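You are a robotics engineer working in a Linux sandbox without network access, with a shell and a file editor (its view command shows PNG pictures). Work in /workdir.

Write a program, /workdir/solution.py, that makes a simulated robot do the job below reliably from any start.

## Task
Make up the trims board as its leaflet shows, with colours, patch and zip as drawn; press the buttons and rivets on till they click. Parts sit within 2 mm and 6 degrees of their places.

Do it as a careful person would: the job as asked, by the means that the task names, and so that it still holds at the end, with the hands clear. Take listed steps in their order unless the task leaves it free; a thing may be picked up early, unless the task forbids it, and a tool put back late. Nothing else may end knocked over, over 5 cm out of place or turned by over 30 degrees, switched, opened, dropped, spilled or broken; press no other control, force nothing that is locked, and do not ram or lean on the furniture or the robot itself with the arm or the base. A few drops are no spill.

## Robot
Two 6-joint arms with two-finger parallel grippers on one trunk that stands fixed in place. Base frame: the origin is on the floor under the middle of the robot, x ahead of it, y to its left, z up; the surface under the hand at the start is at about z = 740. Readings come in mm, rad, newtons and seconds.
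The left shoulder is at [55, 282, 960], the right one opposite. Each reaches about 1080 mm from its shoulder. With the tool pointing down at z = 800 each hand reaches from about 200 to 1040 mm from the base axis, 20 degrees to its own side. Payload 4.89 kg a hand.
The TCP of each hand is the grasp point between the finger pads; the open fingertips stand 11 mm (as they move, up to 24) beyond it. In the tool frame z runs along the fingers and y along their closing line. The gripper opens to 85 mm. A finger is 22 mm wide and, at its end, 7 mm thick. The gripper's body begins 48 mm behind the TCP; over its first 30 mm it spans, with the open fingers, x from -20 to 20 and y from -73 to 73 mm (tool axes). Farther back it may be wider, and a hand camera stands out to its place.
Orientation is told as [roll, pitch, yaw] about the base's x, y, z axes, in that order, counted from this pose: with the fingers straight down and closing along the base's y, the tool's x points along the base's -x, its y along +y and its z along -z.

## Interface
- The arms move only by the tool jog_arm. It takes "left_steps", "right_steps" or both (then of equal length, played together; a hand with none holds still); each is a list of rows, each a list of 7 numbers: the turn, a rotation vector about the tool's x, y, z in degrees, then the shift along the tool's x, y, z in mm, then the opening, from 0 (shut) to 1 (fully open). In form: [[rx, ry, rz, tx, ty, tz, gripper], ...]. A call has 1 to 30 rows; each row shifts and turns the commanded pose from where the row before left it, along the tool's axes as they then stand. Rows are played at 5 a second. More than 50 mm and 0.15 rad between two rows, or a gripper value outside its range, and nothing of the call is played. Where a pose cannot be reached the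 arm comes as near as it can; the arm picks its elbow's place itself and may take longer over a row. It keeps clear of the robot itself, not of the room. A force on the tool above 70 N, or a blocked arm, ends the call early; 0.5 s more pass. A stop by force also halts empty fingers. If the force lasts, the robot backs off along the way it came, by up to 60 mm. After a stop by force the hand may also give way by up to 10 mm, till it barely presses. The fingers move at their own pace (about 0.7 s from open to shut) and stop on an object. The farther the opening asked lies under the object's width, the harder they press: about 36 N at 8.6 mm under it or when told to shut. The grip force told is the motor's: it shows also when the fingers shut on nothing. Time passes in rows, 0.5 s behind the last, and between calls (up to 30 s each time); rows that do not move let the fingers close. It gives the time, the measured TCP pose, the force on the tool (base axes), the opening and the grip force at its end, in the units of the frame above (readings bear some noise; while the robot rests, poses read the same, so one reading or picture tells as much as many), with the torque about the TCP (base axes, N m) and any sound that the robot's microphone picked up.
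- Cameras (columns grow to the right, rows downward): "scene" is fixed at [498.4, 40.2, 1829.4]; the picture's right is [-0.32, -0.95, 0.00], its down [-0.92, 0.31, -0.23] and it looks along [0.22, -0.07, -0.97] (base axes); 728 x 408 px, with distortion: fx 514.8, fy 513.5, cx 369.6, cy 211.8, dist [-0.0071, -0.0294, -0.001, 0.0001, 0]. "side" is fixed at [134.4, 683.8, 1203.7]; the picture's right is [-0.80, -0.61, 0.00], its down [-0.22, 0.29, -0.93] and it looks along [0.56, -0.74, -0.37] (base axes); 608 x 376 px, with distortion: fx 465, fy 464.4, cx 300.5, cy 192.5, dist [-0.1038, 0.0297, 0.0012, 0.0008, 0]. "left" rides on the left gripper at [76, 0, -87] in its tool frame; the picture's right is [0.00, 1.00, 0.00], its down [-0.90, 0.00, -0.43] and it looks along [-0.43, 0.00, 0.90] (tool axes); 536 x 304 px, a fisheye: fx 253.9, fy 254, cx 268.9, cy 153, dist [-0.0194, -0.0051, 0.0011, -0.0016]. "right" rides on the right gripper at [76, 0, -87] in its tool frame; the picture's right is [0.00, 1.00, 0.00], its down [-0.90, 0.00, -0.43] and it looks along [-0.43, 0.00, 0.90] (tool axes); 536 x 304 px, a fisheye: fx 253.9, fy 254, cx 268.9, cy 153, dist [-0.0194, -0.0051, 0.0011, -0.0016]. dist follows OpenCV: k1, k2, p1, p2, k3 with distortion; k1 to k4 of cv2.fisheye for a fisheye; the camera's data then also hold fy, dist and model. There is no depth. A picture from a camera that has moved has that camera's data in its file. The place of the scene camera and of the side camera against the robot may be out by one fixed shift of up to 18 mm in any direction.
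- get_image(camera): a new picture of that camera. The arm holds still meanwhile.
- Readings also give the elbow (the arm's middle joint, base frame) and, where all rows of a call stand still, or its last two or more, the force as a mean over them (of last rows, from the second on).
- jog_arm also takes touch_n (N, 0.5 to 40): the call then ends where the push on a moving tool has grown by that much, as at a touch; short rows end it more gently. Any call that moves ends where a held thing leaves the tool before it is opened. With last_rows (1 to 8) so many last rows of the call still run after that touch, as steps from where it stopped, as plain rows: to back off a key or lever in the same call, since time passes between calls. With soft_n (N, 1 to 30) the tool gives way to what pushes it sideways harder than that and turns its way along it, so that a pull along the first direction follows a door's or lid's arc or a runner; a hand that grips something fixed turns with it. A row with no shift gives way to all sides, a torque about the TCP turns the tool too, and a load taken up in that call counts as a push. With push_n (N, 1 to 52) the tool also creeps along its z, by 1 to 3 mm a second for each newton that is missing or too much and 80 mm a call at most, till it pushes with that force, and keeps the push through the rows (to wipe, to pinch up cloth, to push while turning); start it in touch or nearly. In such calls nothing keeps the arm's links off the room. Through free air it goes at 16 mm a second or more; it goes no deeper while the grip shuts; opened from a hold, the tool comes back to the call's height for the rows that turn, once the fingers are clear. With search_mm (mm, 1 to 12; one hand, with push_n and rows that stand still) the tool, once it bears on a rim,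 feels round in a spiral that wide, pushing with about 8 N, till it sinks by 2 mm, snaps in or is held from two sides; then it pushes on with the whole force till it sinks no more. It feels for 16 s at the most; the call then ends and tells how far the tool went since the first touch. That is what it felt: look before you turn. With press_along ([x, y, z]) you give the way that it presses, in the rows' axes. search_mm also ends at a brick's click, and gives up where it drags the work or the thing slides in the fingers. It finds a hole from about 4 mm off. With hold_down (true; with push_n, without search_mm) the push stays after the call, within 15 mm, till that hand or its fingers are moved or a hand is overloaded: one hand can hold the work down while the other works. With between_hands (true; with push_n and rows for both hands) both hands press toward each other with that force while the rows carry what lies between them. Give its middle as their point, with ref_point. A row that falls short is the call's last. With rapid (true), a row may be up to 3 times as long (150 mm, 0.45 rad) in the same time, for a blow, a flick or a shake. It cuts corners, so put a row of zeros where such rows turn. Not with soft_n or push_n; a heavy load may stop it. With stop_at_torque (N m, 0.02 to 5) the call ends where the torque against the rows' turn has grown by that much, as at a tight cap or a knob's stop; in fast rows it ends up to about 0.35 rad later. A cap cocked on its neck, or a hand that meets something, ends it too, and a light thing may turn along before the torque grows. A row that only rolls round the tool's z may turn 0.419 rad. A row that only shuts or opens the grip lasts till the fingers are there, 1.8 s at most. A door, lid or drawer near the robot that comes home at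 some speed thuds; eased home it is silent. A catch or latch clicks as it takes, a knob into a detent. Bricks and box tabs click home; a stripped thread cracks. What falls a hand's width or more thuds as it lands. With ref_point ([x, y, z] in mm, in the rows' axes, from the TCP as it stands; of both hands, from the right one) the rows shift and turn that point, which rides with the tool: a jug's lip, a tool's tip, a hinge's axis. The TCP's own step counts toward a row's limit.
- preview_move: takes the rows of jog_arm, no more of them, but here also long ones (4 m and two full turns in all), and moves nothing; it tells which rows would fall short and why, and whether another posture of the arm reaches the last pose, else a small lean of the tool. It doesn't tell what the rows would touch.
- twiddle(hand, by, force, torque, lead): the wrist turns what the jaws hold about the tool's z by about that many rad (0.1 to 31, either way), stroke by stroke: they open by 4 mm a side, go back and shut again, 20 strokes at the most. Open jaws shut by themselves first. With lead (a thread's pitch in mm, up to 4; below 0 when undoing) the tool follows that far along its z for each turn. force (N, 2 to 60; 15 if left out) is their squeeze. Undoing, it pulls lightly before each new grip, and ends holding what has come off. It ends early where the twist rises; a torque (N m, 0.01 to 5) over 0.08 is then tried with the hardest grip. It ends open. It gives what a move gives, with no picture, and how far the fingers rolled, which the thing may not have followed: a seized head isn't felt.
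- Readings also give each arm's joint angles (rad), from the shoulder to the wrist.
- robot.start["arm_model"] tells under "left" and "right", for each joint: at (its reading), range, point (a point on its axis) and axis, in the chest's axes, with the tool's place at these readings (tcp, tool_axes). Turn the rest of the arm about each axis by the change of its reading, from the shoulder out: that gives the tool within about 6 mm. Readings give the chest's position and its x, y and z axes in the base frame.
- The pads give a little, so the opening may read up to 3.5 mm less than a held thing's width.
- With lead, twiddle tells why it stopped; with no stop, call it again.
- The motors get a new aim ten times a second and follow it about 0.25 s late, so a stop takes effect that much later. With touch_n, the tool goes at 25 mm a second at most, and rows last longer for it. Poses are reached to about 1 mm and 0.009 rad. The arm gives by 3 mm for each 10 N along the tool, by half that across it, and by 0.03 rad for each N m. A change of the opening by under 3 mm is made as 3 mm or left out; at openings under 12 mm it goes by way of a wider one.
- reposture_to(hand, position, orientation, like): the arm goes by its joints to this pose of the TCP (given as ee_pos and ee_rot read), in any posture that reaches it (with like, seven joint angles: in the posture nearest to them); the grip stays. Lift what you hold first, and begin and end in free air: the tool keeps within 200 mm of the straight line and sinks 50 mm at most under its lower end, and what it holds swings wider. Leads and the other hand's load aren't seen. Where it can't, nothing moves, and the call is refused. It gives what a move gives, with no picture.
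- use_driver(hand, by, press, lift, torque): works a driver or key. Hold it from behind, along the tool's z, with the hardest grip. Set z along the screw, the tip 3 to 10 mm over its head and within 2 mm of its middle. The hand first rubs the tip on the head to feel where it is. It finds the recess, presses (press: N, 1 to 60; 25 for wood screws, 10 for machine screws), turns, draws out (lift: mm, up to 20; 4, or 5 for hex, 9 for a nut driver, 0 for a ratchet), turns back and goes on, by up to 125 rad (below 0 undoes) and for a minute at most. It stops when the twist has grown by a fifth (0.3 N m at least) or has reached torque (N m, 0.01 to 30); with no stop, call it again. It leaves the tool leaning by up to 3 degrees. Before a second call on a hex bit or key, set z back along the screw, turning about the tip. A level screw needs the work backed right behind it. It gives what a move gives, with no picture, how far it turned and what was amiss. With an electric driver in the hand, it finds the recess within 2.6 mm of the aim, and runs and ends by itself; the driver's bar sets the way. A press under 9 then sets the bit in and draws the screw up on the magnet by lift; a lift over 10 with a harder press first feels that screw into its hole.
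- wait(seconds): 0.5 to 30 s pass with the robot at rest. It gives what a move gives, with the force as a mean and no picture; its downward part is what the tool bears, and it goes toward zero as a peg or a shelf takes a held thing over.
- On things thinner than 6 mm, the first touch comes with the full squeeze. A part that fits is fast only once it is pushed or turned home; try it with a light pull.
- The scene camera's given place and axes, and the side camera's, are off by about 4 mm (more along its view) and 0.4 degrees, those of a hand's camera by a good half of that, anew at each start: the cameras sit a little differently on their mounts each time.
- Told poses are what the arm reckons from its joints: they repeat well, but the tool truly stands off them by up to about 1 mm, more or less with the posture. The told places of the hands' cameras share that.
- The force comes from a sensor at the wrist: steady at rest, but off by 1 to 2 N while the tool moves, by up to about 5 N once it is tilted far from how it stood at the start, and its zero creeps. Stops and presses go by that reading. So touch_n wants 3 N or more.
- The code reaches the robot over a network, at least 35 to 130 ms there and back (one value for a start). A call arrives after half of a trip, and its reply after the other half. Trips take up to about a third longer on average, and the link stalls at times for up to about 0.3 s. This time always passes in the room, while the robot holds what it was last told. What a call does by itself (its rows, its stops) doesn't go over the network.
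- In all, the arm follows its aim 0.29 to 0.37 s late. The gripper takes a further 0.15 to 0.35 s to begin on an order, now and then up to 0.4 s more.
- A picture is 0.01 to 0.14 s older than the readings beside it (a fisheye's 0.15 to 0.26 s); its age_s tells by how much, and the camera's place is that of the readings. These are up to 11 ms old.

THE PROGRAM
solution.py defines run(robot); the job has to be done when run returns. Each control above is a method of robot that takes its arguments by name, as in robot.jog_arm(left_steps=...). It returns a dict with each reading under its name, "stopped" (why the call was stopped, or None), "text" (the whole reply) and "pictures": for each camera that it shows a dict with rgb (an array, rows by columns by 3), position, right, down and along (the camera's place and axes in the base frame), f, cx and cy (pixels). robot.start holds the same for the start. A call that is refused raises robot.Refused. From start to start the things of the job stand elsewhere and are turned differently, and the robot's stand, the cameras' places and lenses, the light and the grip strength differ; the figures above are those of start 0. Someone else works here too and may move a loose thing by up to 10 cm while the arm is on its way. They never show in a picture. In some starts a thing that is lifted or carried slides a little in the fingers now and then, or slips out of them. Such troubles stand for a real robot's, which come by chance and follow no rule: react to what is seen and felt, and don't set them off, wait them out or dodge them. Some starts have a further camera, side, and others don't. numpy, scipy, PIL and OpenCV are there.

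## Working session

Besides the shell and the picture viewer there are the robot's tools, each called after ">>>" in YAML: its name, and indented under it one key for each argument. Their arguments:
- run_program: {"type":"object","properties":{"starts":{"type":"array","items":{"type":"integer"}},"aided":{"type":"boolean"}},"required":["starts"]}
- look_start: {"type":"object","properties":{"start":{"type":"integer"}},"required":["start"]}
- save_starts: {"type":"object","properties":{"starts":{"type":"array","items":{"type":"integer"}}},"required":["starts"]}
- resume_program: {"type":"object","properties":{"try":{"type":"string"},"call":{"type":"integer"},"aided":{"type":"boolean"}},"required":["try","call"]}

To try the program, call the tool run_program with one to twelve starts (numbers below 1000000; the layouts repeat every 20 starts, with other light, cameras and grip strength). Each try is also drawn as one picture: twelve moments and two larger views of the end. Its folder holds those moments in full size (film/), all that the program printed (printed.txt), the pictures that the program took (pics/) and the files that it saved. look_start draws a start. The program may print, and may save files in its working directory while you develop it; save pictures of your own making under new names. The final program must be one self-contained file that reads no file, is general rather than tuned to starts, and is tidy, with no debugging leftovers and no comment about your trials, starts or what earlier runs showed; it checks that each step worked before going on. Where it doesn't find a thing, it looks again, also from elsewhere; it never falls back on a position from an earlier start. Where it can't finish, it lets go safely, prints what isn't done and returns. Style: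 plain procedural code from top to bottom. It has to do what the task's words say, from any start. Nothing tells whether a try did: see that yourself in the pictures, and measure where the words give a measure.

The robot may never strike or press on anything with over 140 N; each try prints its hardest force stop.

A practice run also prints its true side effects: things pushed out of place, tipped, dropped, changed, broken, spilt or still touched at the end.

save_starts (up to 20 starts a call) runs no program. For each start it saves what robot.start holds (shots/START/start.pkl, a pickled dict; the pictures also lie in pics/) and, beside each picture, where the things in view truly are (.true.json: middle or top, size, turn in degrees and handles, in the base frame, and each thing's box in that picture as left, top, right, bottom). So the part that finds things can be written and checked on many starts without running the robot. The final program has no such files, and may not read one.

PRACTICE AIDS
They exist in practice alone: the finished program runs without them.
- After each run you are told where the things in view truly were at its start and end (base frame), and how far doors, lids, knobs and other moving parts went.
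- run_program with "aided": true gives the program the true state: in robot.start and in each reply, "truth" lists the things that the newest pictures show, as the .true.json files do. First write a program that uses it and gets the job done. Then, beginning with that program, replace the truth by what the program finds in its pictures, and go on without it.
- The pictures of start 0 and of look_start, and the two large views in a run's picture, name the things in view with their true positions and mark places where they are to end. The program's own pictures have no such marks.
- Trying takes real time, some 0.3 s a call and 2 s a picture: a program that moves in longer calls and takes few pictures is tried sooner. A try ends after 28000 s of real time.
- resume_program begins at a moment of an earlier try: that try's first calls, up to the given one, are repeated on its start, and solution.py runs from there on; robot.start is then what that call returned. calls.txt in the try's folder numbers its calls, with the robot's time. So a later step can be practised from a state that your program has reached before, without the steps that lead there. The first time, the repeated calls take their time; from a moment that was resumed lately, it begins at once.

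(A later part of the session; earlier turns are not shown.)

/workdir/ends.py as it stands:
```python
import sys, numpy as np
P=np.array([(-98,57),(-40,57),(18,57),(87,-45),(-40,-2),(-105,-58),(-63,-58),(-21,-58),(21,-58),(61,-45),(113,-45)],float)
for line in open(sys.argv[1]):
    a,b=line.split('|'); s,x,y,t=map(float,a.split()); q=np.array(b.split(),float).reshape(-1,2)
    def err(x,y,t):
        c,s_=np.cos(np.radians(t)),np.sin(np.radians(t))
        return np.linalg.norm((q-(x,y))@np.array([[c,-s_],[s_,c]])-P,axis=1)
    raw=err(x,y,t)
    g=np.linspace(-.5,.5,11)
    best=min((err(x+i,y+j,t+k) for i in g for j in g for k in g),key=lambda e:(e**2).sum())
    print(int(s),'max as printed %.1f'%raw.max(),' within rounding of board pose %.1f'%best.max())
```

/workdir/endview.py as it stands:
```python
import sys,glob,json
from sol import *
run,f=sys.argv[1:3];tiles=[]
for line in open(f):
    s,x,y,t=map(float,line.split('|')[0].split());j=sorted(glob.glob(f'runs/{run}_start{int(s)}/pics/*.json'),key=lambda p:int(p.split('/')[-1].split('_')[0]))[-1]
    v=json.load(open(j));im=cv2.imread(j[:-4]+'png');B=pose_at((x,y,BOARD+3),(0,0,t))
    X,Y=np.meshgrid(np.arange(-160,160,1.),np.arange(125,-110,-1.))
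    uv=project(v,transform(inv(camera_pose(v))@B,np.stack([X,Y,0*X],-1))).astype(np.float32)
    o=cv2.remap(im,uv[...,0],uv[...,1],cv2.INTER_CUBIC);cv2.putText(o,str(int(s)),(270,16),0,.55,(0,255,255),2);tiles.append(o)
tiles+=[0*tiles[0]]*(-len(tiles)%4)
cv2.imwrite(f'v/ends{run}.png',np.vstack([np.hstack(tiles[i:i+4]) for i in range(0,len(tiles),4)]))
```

View /workdir/v/ends046.png

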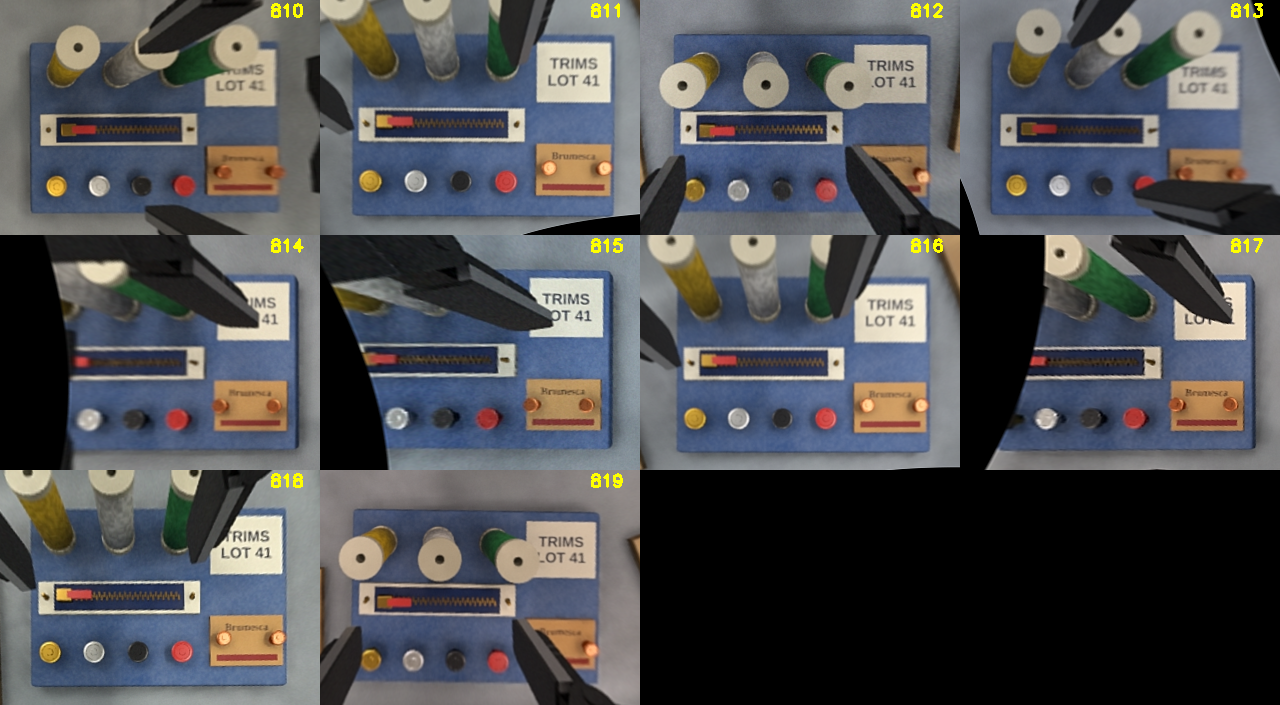

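>>> run_program:
  starts: [800,801,802,803,804,805,806,807,808,809]

```text
start 800: the program ran to its end; ended at 1067 s after 563 calls; force stops 0; side effects: none; picture: runs/047_start800/film.png
truly, at the start (base frame, mm): trims board middle [654.0, -29.0, 761.0], turned 92.0 degrees; sample spool middle [778.0, -370.0, 775.0], turned 149.0 degrees; sample spool middle [671.0, -209.0, 775.0], turned 98.0 degrees; sample spool middle [639.0, -368.0, 755.0], turned 90.0 degrees; waist patch middle [676.0, 242.0, 758.0], turned -106.0 degrees; zip card middle [723.0, -291.0, 761.0], turned -86.0 degrees; tack button middle [774.0, 240.0, 761.0], turned -106.0 degrees; tack button middle [801.0, 337.0, 761.0], turned -106.0 degrees; tack button middle [761.0, 192.0, 761.0], turned -106.0 degrees; tack button middle [788.0, 288.0, 761.0], turned -106.0 degrees; patch rivet middle [710.0, 362.0, 759.0], turned -106.0 degrees; patch rivet middle [698.0, 319.0, 759.0], turned -106.0 degrees; spool board middle [768.0, -288.0, 750.0], turned -86.0 degrees; button board middle [728.0, 279.0, 749.0], turned -106.0 degrees
truly, at the end (base frame, mm): trims board middle [654.0, -29.0, 761.0], turned 92.0 degrees; sample spool middle [601.0, -129.0, 781.0], turned 40.0 degrees; sample spool middle [599.0, -71.0, 781.0], turned -39.0 degrees; sample spool middle [597.0, -13.0, 781.0], turned 87.0 degrees; waist patch middle [695.0, 60.0, 755.0], turned 93.0 degrees; zip card middle [657.0, -68.0, 758.0], turned 93.0 degrees; tack button middle [716.0, -132.0, 759.0], turned -150.0 degrees; tack button middle [714.0, -90.0, 759.0], turned -150.0 degrees; tack button middle [713.0, -48.0, 759.0], turned -153.0 degrees; tack button middle [711.0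, -6.0, 759.0], turned -53.0 degrees; patch rivet middle [696.0, 34.0, 761.0], turned -53.0 degrees; patch rivet middle [694.0, 86.0, 761.0], turned -43.0 degrees; button board middle [728.0, 279.0, 749.0], turned -106.0 degrees; spool board middle [768.0, -288.0, 750.0], turned -86.0 degrees
Looking again: the right hand lost its part.
Looking again: the right hand lost its part.
Looking again: the left hand lost its part.
Looking again: the left hand lost its part.
Looking again: the left hand lost its part.
The trims board is made up.

start 801: the program ran to its end; ended at 574 s after 358 calls; force stops 0; side effects: none; picture: runs/047_start801/film.png
truly, at the start (base frame, mm): trims board middle [800.0, -133.0, 761.0], turned 152.0 degrees; sample spool middle [899.0, -493.0, 775.0], turned 139.0 degrees; sample spool middle [941.0, -368.0, 775.0], turned 141.0 degrees; sample spool middle [782.0, -450.0, 775.0], turned 46.0 degrees; waist patch middle [831.0, 107.0, 758.0], turned -91.0 degrees; zip card middle [832.0, -412.0, 761.0], turned -88.0 degrees; tack button middle [926.0, 130.0, 761.0], turned -91.0 degrees; tack button middle [928.0, 230.0, 761.0], turned -91.0 degrees; tack button middle [925.0, 80.0, 761.0], turned -91.0 degrees; tack button middle [927.0, 180.0, 761.0], turned -91.0 degrees; patch rivet middle [833.0, 232.0, 759.0], turned -91.0 degrees; patch rivet middle [832.0, 187.0, 759.0], turned -91.0 degrees; spool board middle [877.0, -411.0, 750.0], turned -88.0 degrees
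truly, at the end (base frame, mm): trims board middle [799.0, -133.0, 761.0], turned 152.0 degrees; sample spool middle [859.0, -229.0, 781.0], turned 92.0 degrees; sample spool middle [808.0, -202.0, 781.0], turned 65.0 degrees; sample spool middle [757.0, -175.0, 781.0], turned -31.0 degrees; waist patch middle [743.0, -53.0, 755.0], turned 152.0 degrees; zip card middle [836.0, -150.0, 758.0], turned 152.0 degrees; tack button middle [919.0, -130.0, 759.0], turned -49.0 degrees; tack button middle [882.0, -111.0, 759.0], turned -59.0 degrees; tack button middle [845.0, -91.0, 759.0], turned -99.0 degrees; tack button middle [808.0, -72.0, 759.0], turned -79.0 degrees; patch rivet middle [720.0, -40.0, 761.0], turned 31.0 degrees; patch rivet middle [766.0, -65.0, 761.0], turned 21.0 degrees
The trims board is made up.

start 802: the program ran to its end; ended at 618 s after 371 calls; force stops 0; side effects: none; picture: runs/047_start802/film.png
truly, at the start (base frame, mm): trims board middle [674.0, 48.0, 761.0], turned -14.0 degrees; sample spool middle [810.0, -290.0, 775.0], turned 129.0 degrees; sample spool middle [773.0, -125.0, 775.0], turned 150.0 degrees; sample spool middle [720.0, -200.0, 775.0], turned 107.0 degrees; waist patch middle [653.0, 336.0, 758.0], turned -107.0 degrees; zip card middle [665.0, -210.0, 761.0], turned -82.0 degrees; tack button middle [751.0, 332.0, 761.0], turned -107.0 degrees; tack button middle [781.0, 427.0, 761.0], turned -107.0 degrees; tack button middle [736.0, 284.0, 761.0], turned -107.0 degrees; tack button middle [766.0, 380.0, 761.0], turned -107.0 degrees; patch rivet middle [690.0, 456.0, 759.0], turned -107.0 degrees; patch rivet middle [677.0, 413.0, 759.0], turned -107.0 degrees; button board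 middle [706.0, 372.0, 749.0], turned -107.0 degrees; spool board middle [710.0, -204.0, 750.0], turned -82.0 degrees; tension bar leaflet middle [954.0, 295.0, 873.0], turned -90.0 degrees
truly, at the end (base frame, mm): trims board middle [674.0, 48.0, 761.0], turned -14.0 degrees; sample spool middle [593.0, 127.0, 781.0], turned -105.0 degrees; sample spool middle [649.0, 113.0, 781.0], turned -94.0 degrees; sample spool middle [705.0, 99.0, 781.0], turned 143.0 degrees; waist patch middle [747.0, -17.0, 755.0], turned -14.0 degrees; zip card middle [635.0, 56.0, 758.0], turned -14.0 degrees; tack button middle [558.0, 17.0, 759.0], turned 100.0 degrees; tack button middle [599.0, 7.0, 759.0], turned 100.0 degrees; tack button middle [639.0, -3.0, 759.0], turned 99.0 degrees; tack button middle [680.0, -14.0, 759.0], turned -152.0 degrees; patch rivet middle [722.0, -11.0, 761.0], turned -152.0 degrees; patch rivet middle [773.0, -24.0, 761.0], turned -130.0 degrees; button board middle [706.0, 372.0, 749.0], turned -107.0 degrees
The trims board is made up.

start 803: the program ran to its end; ended at 645 s after 371 calls; force stops 0; side effects: none; picture: runs/047_start803/film.png
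truly, at the start (base frame, mm): trims board middle [690.0, -95.0, 761.0], turned 3.0 degrees; sample spool middle [843.0, -272.0, 755.0], turned -34.0 degrees; sample spool middle [864.0, -375.0, 775.0], turned 53.0 degrees; sample spool middle [829.0, -449.0, 775.0], turned 122.0 degrees; waist patch middle [749.0, 85.0, 758.0], turned -79.0 degrees; zip card middle [723.0, -359.0, 761.0], turned -128.0 degrees; tack button middle [837.0, 129.0, 761.0], turned -79.0 degrees; tack button middle [817.0, 227.0, 761.0], turned -79.0 degrees; tack button middle [847.0, 80.0, 761.0], turned -79.0 degrees; tack button middle [827.0, 178.0, 761.0], turned -79.0 degrees; patch rivet middle [724.0, 208.0, 759.0], turned -79.0 degrees; patch rivet middle [733.0, 164.0, 759.0], turned -79.0 degrees; spool board middle [759.0, -387.0, 750.0], turned -128.0 degrees; button board middle [778.0, 142.0, 749.0], turned -79.0 degrees; trims board leaflet middle [1054.0, -345.0, 873.0], turned -90.0 degrees
truly, at the end (base frame, mm): trims board middle [690.0, -95.0, 761.0], turned 3.0 degrees; sample spool middle [590.0, -42.0, 781.0], turned -119.0 degrees; sample spool middle [648.0, -39.0, 781.0], turned -174.0 degrees; sample spool middle [706.0, -37.0, 781.0], turned 175.0 degrees; waist patch middle [779.0, -136.0, 755.0], turned 3.0 degrees; zip card middle [650.0, -99.0, 758.0], turned 3.0 degrees; tack button middle [588.0, -158.0, 759.0], turned 145.0 degrees; tack button middle [630.0, -156.0, 759.0], turned 144.0 degrees; tack button middle [672.0, -154.0, 759.0], turned 144.0 degrees; tack button middle [714.0, -152.0, 759.0], turned -106.0 degrees; patch rivet middle [753.0, -137.0, 761.0], turned -107.0 degrees; patch rivet middle [805.0, -134.0, 761.0], turned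 -76.0 degrees; spool board middle [759.0, -387.0, 750.0], turned -128.0 degrees
The trims board is made up.

start 804: the program ran to its end; ended at 606 s after 356 calls; force stops 0; side effects: none; picture: runs/047_start804/film.png
truly, at the start (base frame, mm): trims board middle [757.0, 44.0, 761.0], turned 11.0 degrees; sample spool middle [859.0, -335.0, 775.0], turned -160.0 degrees; sample spool middle [781.0, -308.0, 775.0], turned -167.0 degrees; sample spool middle [719.0, -161.0, 775.0], turned 58.0 degrees; waist patch middle [785.0, 229.0, 758.0], turned -86.0 degrees; zip card middle [755.0, -217.0, 761.0], turned -106.0 degrees; tack button middle [878.0, 261.0, 761.0], turned -86.0 degrees; tack button middle [871.0, 360.0, 761.0], turned -86.0 degrees; tack button middle [882.0, 211.0, 761.0], turned -86.0 degrees; tack button middle [875.0, 310.0, 761.0], turned -86.0 degrees; patch rivet middle [776.0, 353.0, 759.0], turned -86.0 degrees; patch rivet middle [780.0, 308.0, 759.0], turned -86.0 degrees; button board middle [822.0, 281.0, 749.0], turned -86.0 degrees; spool board middle [798.0, -230.0, 750.0], turned -106.0 degrees
truly, at the end (base frame, mm): trims board middle [757.0, 44.0, 761.0], turned 11.0 degrees; sample spool middle [650.0, 82.0, 781.0], turned -8.0 degrees; sample spool middle [707.0, 92.0, 781.0], turned -41.0 degrees; sample spool middle [764.0, 104.0, 781.0], turned 119.0 degrees; waist patch middle [851.0, 16.0, 755.0], turned 11.0 degrees; zip card middle [718.0, 34.0, 758.0], turned 11.0 degrees; tack button middle [665.0, -33.0, 759.0], turned 145.0 degrees; tack button middle [706.0, -25.0, 759.0], turned 146.0 degrees; tack button middle [748.0, -17.0, 759.0], turned 145.0 degrees; tack button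 middle [789.0, -9.0, 759.0], turned -105.0 degrees; patch rivet middle [826.0, 11.0, 761.0], turned -104.0 degrees; patch rivet middle [877.0, 21.0, 761.0], turned -74.0 degrees
The trims board is made up.

start 805: the program ran to its end; ended at 584 s after 360 calls; force stops 0; side effects: none; picture: runs/047_start805/film.png
truly, at the start (base frame, mm): trims board middle [760.0, -32.0, 761.0], turned -151.0 degrees; sample spool middle [862.0, -345.0, 775.0], turned -91.0 degrees; sample spool middle [914.0, -242.0, 775.0], turned -93.0 degrees; sample spool middle [911.0, -307.0, 775.0], turned -93.0 degrees; waist patch middle [817.0, 190.0, 758.0], turned -92.0 degrees; zip card middle [816.0, -302.0, 761.0], turned -93.0 degrees; tack button middle [913.0, 212.0, 761.0], turned -92.0 degrees; tack button middle [916.0, 312.0, 761.0], turned -92.0 degrees; tack button middle [912.0, 163.0, 761.0], turned -92.0 degrees; tack button middle [914.0, 262.0, 761.0], turned -92.0 degrees; patch rivet middle [821.0, 315.0, 759.0], turned -92.0 degrees; patch rivet middle [820.0, 270.0, 759.0], turned -92.0 degrees; button board middle [859.0, 239.0, 749.0], turned -92.0 degrees; spool board middle [861.0, -304.0, 750.0], turned -93.0 degrees
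truly, at the end (base frame, mm): trims board middle [760.0, -32.0, 761.0], turned -151.0 degrees; sample spool middle [873.0, -34.0, 781.0], turned -92.0 degrees; sample spool middle [823.0, -62.0, 781.0], turned -114.0 degrees; sample spool middle [772.0, -90.0, 781.0], turned 166.0 degrees; waist patch middle [662.0, -35.0, 755.0], turned -151.0 degrees; zip card middle [793.0, -11.0, 758.0], turned -151.0 degrees; tack button middle [823.0, 70.0, 759.0], turned -42.0 degrees; tack button middle [786.0, 50.0, 759.0], turned -21.0 degrees; tack button middle [749.0, 29.0, 759.0], turned -23.0 degrees; tack button middle [713.0, 9.0, 759.0], turned -21.0 degrees; patch rivet middle [639.0, -48.0, 761.0], turned 108.0 degrees; patch rivet middle [684.0, -22.0, 761.0], turned 88.0 degrees
The trims board is made up.

start 806: the program ran to its end; ended at 607 s after 351 calls; force stops 0; side effects: none; picture: runs/047_start806/film.png
truly, at the start (base frame, mm): trims board middle [755.0, 71.0, 761.0], turned 7.0 degrees; sample spool middle [884.0, -246.0, 775.0], turned 4.0 degrees; sample spool middle [800.0, -153.0, 775.0], turned -55.0 degrees; sample spool middle [807.0, -235.0, 775.0], turned -115.0 degrees; waist patch middle [786.0, 326.0, 758.0], turned -82.0 degrees; zip card middle [752.0, -233.0, 761.0], turned -69.0 degrees; tack button middle [877.0, 364.0, 761.0], turned -82.0 degrees; tack button middle [863.0, 463.0, 761.0], turned -82.0 degrees; tack button middle [884.0, 314.0, 761.0], turned -82.0 degrees; tack button middle [870.0, 413.0, 761.0], turned -82.0 degrees; patch rivet middle [769.0, 449.0, 759.0], turned -82.0 degrees; patch rivet middle [775.0, 405.0, 759.0], turned -82.0 degrees; spool board middle [794.0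, -217.0, 750.0], turned -69.0 degrees; button board middle [819.0, 381.0, 749.0], turned -82.0 degrees; trims board leaflet middle [1054.0, -145.0, 873.0], turned -90.0 degrees
truly, at the end (base frame, mm): trims board middle [755.0, 71.0, 761.0], turned 7.0 degrees; sample spool middle [651.0, 115.0, 781.0], turned 151.0 degrees; sample spool middle [708.0, 122.0, 781.0], turned 82.0 degrees; sample spool middle [765.0, 130.0, 781.0], turned -58.0 degrees; waist patch middle [846.0, 38.0, 755.0], turned 7.0 degrees; zip card middle [715.0, 63.0, 758.0], turned 7.0 degrees; tack button middle [658.0, -1.0, 759.0], turned 146.0 degrees; tack button middle [700.0, 5.0, 759.0], turned 146.0 degrees; tack button middle [742.0, 10.0, 759.0], turned 145.0 degrees; tack button middle [783.0, 16.0, 759.0], turned -105.0 degrees; patch rivet middle [873.0, 41.0, 761.0], turned -85.0 degrees; patch rivet middle [821.0, 34.0, 761.0], turned -105.0 degrees
The trims board is made up.

start 807: the program ran to its end; ended at 677 s after 394 calls; force stops 0; side effects: none; picture: runs/047_start807/film.png
truly, at the start (base frame, mm): trims board middle [708.0, -64.0, 761.0], turned -13.0 degrees; sample spool middle [865.0, -492.0, 755.0], turned 4.0 degrees; sample spool middle [871.0, -369.0, 775.0], turned -176.0 degrees; sample spool middle [760.0, -218.0, 755.0], turned 166.0 degrees; waist patch middle [778.0, 138.0, 758.0], turned -94.0 degrees; zip card middle [785.0, -350.0, 761.0], turned -90.0 degrees; tack button middle [875.0, 156.0, 761.0], turned -94.0 degrees; tack button middle [882.0, 256.0, 761.0], turned -94.0 degrees; tack button middle [871.0, 106.0, 761.0], turned -94.0 degrees; tack button middle [878.0, 206.0, 761.0], turned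 -94.0 degrees; patch rivet middle [787.0, 262.0, 759.0], turned -94.0 degrees; patch rivet middle [784.0, 217.0, 759.0], turned -94.0 degrees; button board middle [821.0, 185.0, 749.0], turned -94.0 degrees; tension bar leaflet middle [1054.0, 145.0, 873.0], turned -90.0 degrees; spool board middle [830.0, -350.0, 750.0], turned -90.0 degrees
truly, at the end (base frame, mm): trims board middle [708.0, -65.0, 761.0], turned -13.0 degrees; sample spool middle [625.0, 13.0, 781.0], turned -109.0 degrees; sample spool middle [682.0, 0.0, 781.0], turned -60.0 degrees; sample spool middle [738.0, -13.0, 781.0], turned 9.0 degrees; waist patch middle [782.0, -128.0, 755.0], turned -13.0 degrees; zip card middle [669.0, -58.0, 758.0], turned -12.0 degrees; tack button middle [593.0, -98.0, 759.0], turned 114.0 degrees; tack button middle [633.0, -107.0, 759.0], turned 113.0 degrees; tack button middle [674.0, -116.0, 759.0], turned 107.0 degrees; tack button middle [715.0, -126.0, 759.0], turned -146.0 degrees; patch rivet middle [808.0, -134.0, 761.0], turned -107.0 degrees; patch rivet middle [757.0, -122.0, 761.0], turned -137.0 degrees
The trims board is made up.

start 808: the program ran to its end; ended at 607 s after 359 calls; force stops 0; side effects: none; picture: runs/047_start808/film.png
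truly, at the start (base frame, mm): trims board middle [721.0, -77.0, 761.0], turned 171.0 degrees; sample spool middle [861.0, -444.0, 775.0], turned 104.0 degrees; sample spool middle [918.0, -287.0, 767.0], turned 48.0 degrees; sample spool middle [809.0, -422.0, 775.0], turned 111.0 degrees; waist patch middle [793.0, 113.0, 758.0], turned -83.0 degrees; zip card middle [762.0, -438.0, 761.0], turned -83.0 degrees; tack button middle [885.0, 148.0, 761.0], turned -83.0 degrees; tack button middle [874.0, 248.0, 761.0], turned -83.0 degrees; tack button middle [891.0, 99.0, 761.0], turned -83.0 degrees; tack button middle [879.0, 198.0, 761.0], turned -83.0 degrees; patch rivet middle [779.0, 237.0, 759.0], turned -83.0 degrees; patch rivet middle [784.0, 192.0, 759.0], turned -83.0 degrees; button board middle [827.0, 167.0, 749.0], turned -83.0 degrees
truly, at the end (base frame, mm): trims board middle [720.0, -78.0, 761.0], turned 172.0 degrees; sample spool middle [809.0, -149.0, 781.0], turned 76.0 degrees; sample spool middle [751.0, -140.0, 781.0], turned -11.0 degrees; sample spool middle [694.0, -131.0, 781.0], turned -28.0 degrees; waist patch middle [641.0, -21.0, 755.0], turned 172.0 degrees; zip card middle [760.0, -81.0, 758.0], turned 172.0 degrees; tack button middle [833.0, -36.0, 759.0], turned -72.0 degrees; tack button middle [791.0, -30.0, 759.0], turned -52.0 degrees; tack button middle [750.0, -24.0, 759.0], turned -52.0 degrees; tack button middle [708.0, -18.0, 759.0], turned 48.0 degrees; patch rivet middle [615.0, -17.0, 761.0], turned 39.0 degrees; patch rivet middle [667.0, -25.0, 761.0], turned 50.0 degrees; spool board middle [806.0, -432.0, 750.0], turned -83.0 degrees
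The trims board is made up.

start 809: the program ran to its end; ended at 644 s after 386 calls; force stops 0; side effects: none; picture: runs/047_start809/film.png
truly, at the start (base frame, mm): trims board middle [693.0, -137.0, 761.0], turned -95.0 degrees; sample spool middle [635.0, -442.0, 755.0], turned 88.0 degrees; sample spool middle [831.0, -362.0, 775.0], turned -93.0 degrees; sample spool middle [689.0, -338.0, 775.0], turned 107.0 degrees; waist patch middle [729.0, 84.0, 758.0], turned -80.0 degrees; zip card middle [732.0, -421.0, 761.0], turned -93.0 degrees; tack button middle [818.0, 125.0, 761.0], turned -80.0 degrees; tack button middle [800.0, 223.0, 761.0], turned -80.0 degrees; tack button middle [827.0, 76.0, 761.0], turned -80.0 degrees; tack button middle [809.0, 174.0, 761.0], turned -80.0 degrees; patch rivet middle [707.0, 207.0, 759.0], turned -80.0 degrees; patch rivet middle [715.0, 162.0, 759.0], turned -80.0 degrees; spool board middle [777.0, -424.0, 750.0], turned -93.0 degrees; button board middle [759.0, 140.0, 749.0], turned -80.0 degrees; trims board leaflet middle [1006.0, -358.0, 873.0], turned -88.0 degrees; tension bar leaflet middle [1004.0, 95.0, 873.0], turned -90.0 degrees
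truly, at the end (base frame, mm): trims board middle [694.0, -138.0, 761.0], turned -95.0 degrees; sample spool middle [759.0, -45.0, 781.0], turned 56.0 degrees; sample spool middle [754.0, -104.0, 781.0], turned -59.0 degrees; sample spool middle [749.0, -161.0, 781.0], turned 73.0 degrees; waist patch middle [641.0, -220.0, 755.0], turned -96.0 degrees; zip card middle [695.0, -99.0, 758.0], turned -95.0 degrees; tack button middle [645.0, -28.0, 759.0], turned 26.0 degrees; tack button middle [642.0, -70.0, 759.0], turned 46.0 degrees; tack button middle [638.0, -112.0, 759.0], turned 44.0 degrees; tack button middle [634.0, -154.0, 759.0], turned 154.0 degrees; patch rivet middle [643.0, -195.0, 761.0], turned 158.0 degrees; patch rivet middle [639.0, -246.0, 761.0], turned 178.0 degrees; spool board middle [777.0, -424.0, 750.0], turned -93.0 degrees
The trims board is made up.
```

```bash
cd /workdir && cat > ends047.txt <<'EOF'
800 654 -29 92 | 601 -129 599 -71 597 -13 695 60 657 -68 716 -132 714 -90 713 -48 711 -6 696 34 694 86
801 799 -133 152 | 859 -229 808 -202 757 -175 743 -53 836 -150 919 -130 882 -111 845 -91 808 -72 766 -65 720 -40
802 674 48 -14 | 593 127 649 113 705 99 747 -17 635 56 558 17 599 7 639 -3 680 -14 722 -11 773 -24
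803 690 -95 3 | 590 -42 648 -39 706 -37 779 -136 650 -99 588 -158 630 -156 672 -154 714 -152 753 -137 805 -134
804 757 44 11 | 650 82 707 92 764 104 851 16 718 34 665 -33 706 -25 748 -17 789 -9 826 11 877 21
805 760 -32 -151 | 873 -34 823 -62 772 -90 662 -35 793 -11 823 70 786 50 749 29 713 9 684 -22 639 -48
806 755 71 7 | 651 115 708 122 765 130 846 38 715 63 658 -1 700 5 742 10 783 16 821 34 873 41
807 708 -65 -13 | 625 13 682 0 738 -13 782 -128 669 -58 593 -98 633 -107 674 -116 715 -126 757 -122 808 -134
808 720 -78 172 | 809 -149 751 -140 694 -131 641 -21 760 -81 833 -36 791 -30 750 -24 708 -18 667 -25 615 -17
809 694 -138 -95 | 759 -45 754 -104 749 -161 641 -220 695 -99 645 -28 642 -70 638 -112 634 -154 643 -195 639 -246
EOF
python3 ends.py ends047.txt; python3 endview.py 047 ends047.txt; cmp solution.py final_046.py && cmp solution.py runs/047_start800/solution.py && echo same; grep -n "#" solution.py | grep -v "# -----" | cut -c1-150; grep -n "print(" solution.py; grep -niE "start [0-9]|trial|earlier run|debug|todo" solution.py
```

```text
800 max as printed 1.1  within rounding of board pose 0.9
801 max as printed 1.1  within rounding of board pose 0.5
802 max as printed 1.0  within rounding of board pose 0.7
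803 max as printed 1.5  within rounding of board pose 0.7
804 max as printed 0.8  within rounding of board pose 0.7
805 max as printed 1.3  within rounding of board pose 0.7
806 max as printed 1.6  within rounding of board pose 1.1
807 max as printed 0.9  within rounding of board pose 0.8
808 max as printed 1.3  within rounding of board pose 0.9
809 max as printed 1.1  within rounding of board pose 0.9
same
18:TRAY = TABLE + 8        # top of the two wooden boards that the parts come on
19:BOARD = TABLE + 14      # top of the trims board
20:DEPTH = 585             # of the table, from the leaflets to just short of its front edge
22:# The leaflet, step by step: kind, colour, and the middle of the part in the board's frame.
23:# That frame lies in the middle of the board's top, with the label toward +x, +y.
39:# Half the size of each kind of part, and the height of what it comes on.
43:# How a part can lie when it has tumbled: its tilt, and the height of its middle.
46:# On the trims board a fallen part may also lie higher: on the pegs, on a card, on the buttons.
50:HEAD = {'rivet': (0.7, 1.7), 'button': (0.8, 2.7)}      # the head's rim, counted down from its top
51:# Where the pads take a part: how far above its middle, and how deep behind the fingertips.
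53:ALONG = {'zip': (0, 16, -16, 31, -31), 'patch': (0, 14, -14, 24, -24)}      # and where along a card
54:# How far above its place a part meets its pin, where the fingers let it go, and how much higher still will do.
58:# What stands up from the board: x, y, radius, height.
62:# The two wooden boards, each in the frame of the card that comes on it: its middle, its rails
63:# (x, half length) and its posts (x, y).
67:# Colours as ranges of log(red / green), log(blue / green) and log brightness, all counted
68:# from the table's colour, and how softly the ranges end.
83:DARK_HOLE = 0.24        # how much darker than its rim, in log brightness, a shank's hole is at least
90:CLEAR = TABLE + 85      # hand and load travel above this, over everything on the table
91:ROLL = 200              # how far a part that falls from there may roll
92:# Rounds of looks over the table: the height, and for each hand its stops (back from the leaflets, aside).
96:SHIFTS = (0, 60, -60)   # each time that the rounds begin anew, they lie so far to one side
97:AWKWARD = 45            # a grasp that costs more than this is the last resort
98:SECOND_GRIP = 12        # the cost of having to set a part down and take it anew
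99:DOWN = np.diag([-1.0, 1.0, -1.0, 1.0])      # the tool with its fingers straight down
101:hands = {}          # for each hand: commanded pose and opening, readings, camera corrections
102:places = {}         # where each thing was seen last
103:fitted = set()      # the parts that are done
104:snapped = set()     # the buttons and rivets that have clicked
105:perched = set()     # those that were felt not to sit rightly on their tacks
106:room = {}           # the robot, the table's area, the trays, sounds, failed grasps, false sightings
270:    tones[smooth.min(-1) > 232, :2] = (0.06, -0.1)      # overexposed pixels count as off-white
340:        colour, part = 'white', 0.7     # only this narrower range, met in part, tells silver from the grey table
1427:        lean = (lean + 90) % 180 - 90       # either end may be up
1601:            print(f'Looking again: {trouble}.')
1630:        print(f'Stopped: {trouble}.')
1635:            print(f'While drawing back: {trouble}.')
1637:    print('Not done: ' + ', '.join(missing) if missing else 'The trims board is made up.')
```

View /workdir/v/ends047.png

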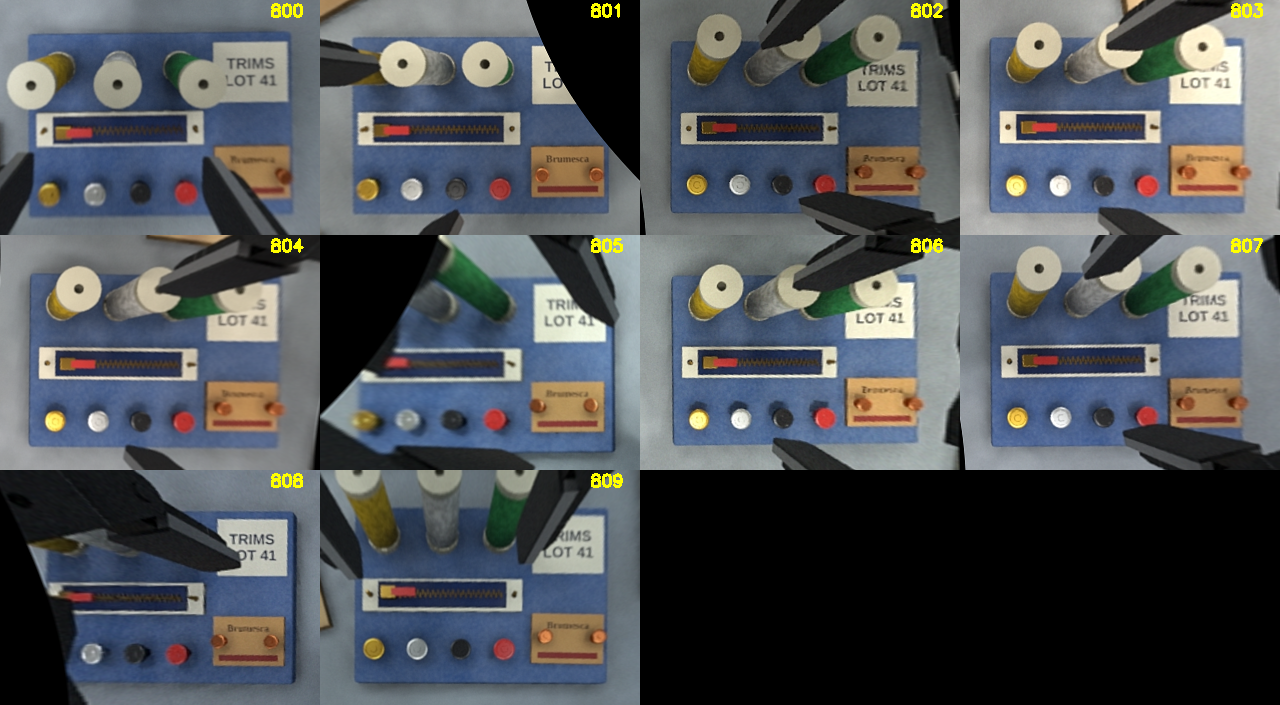

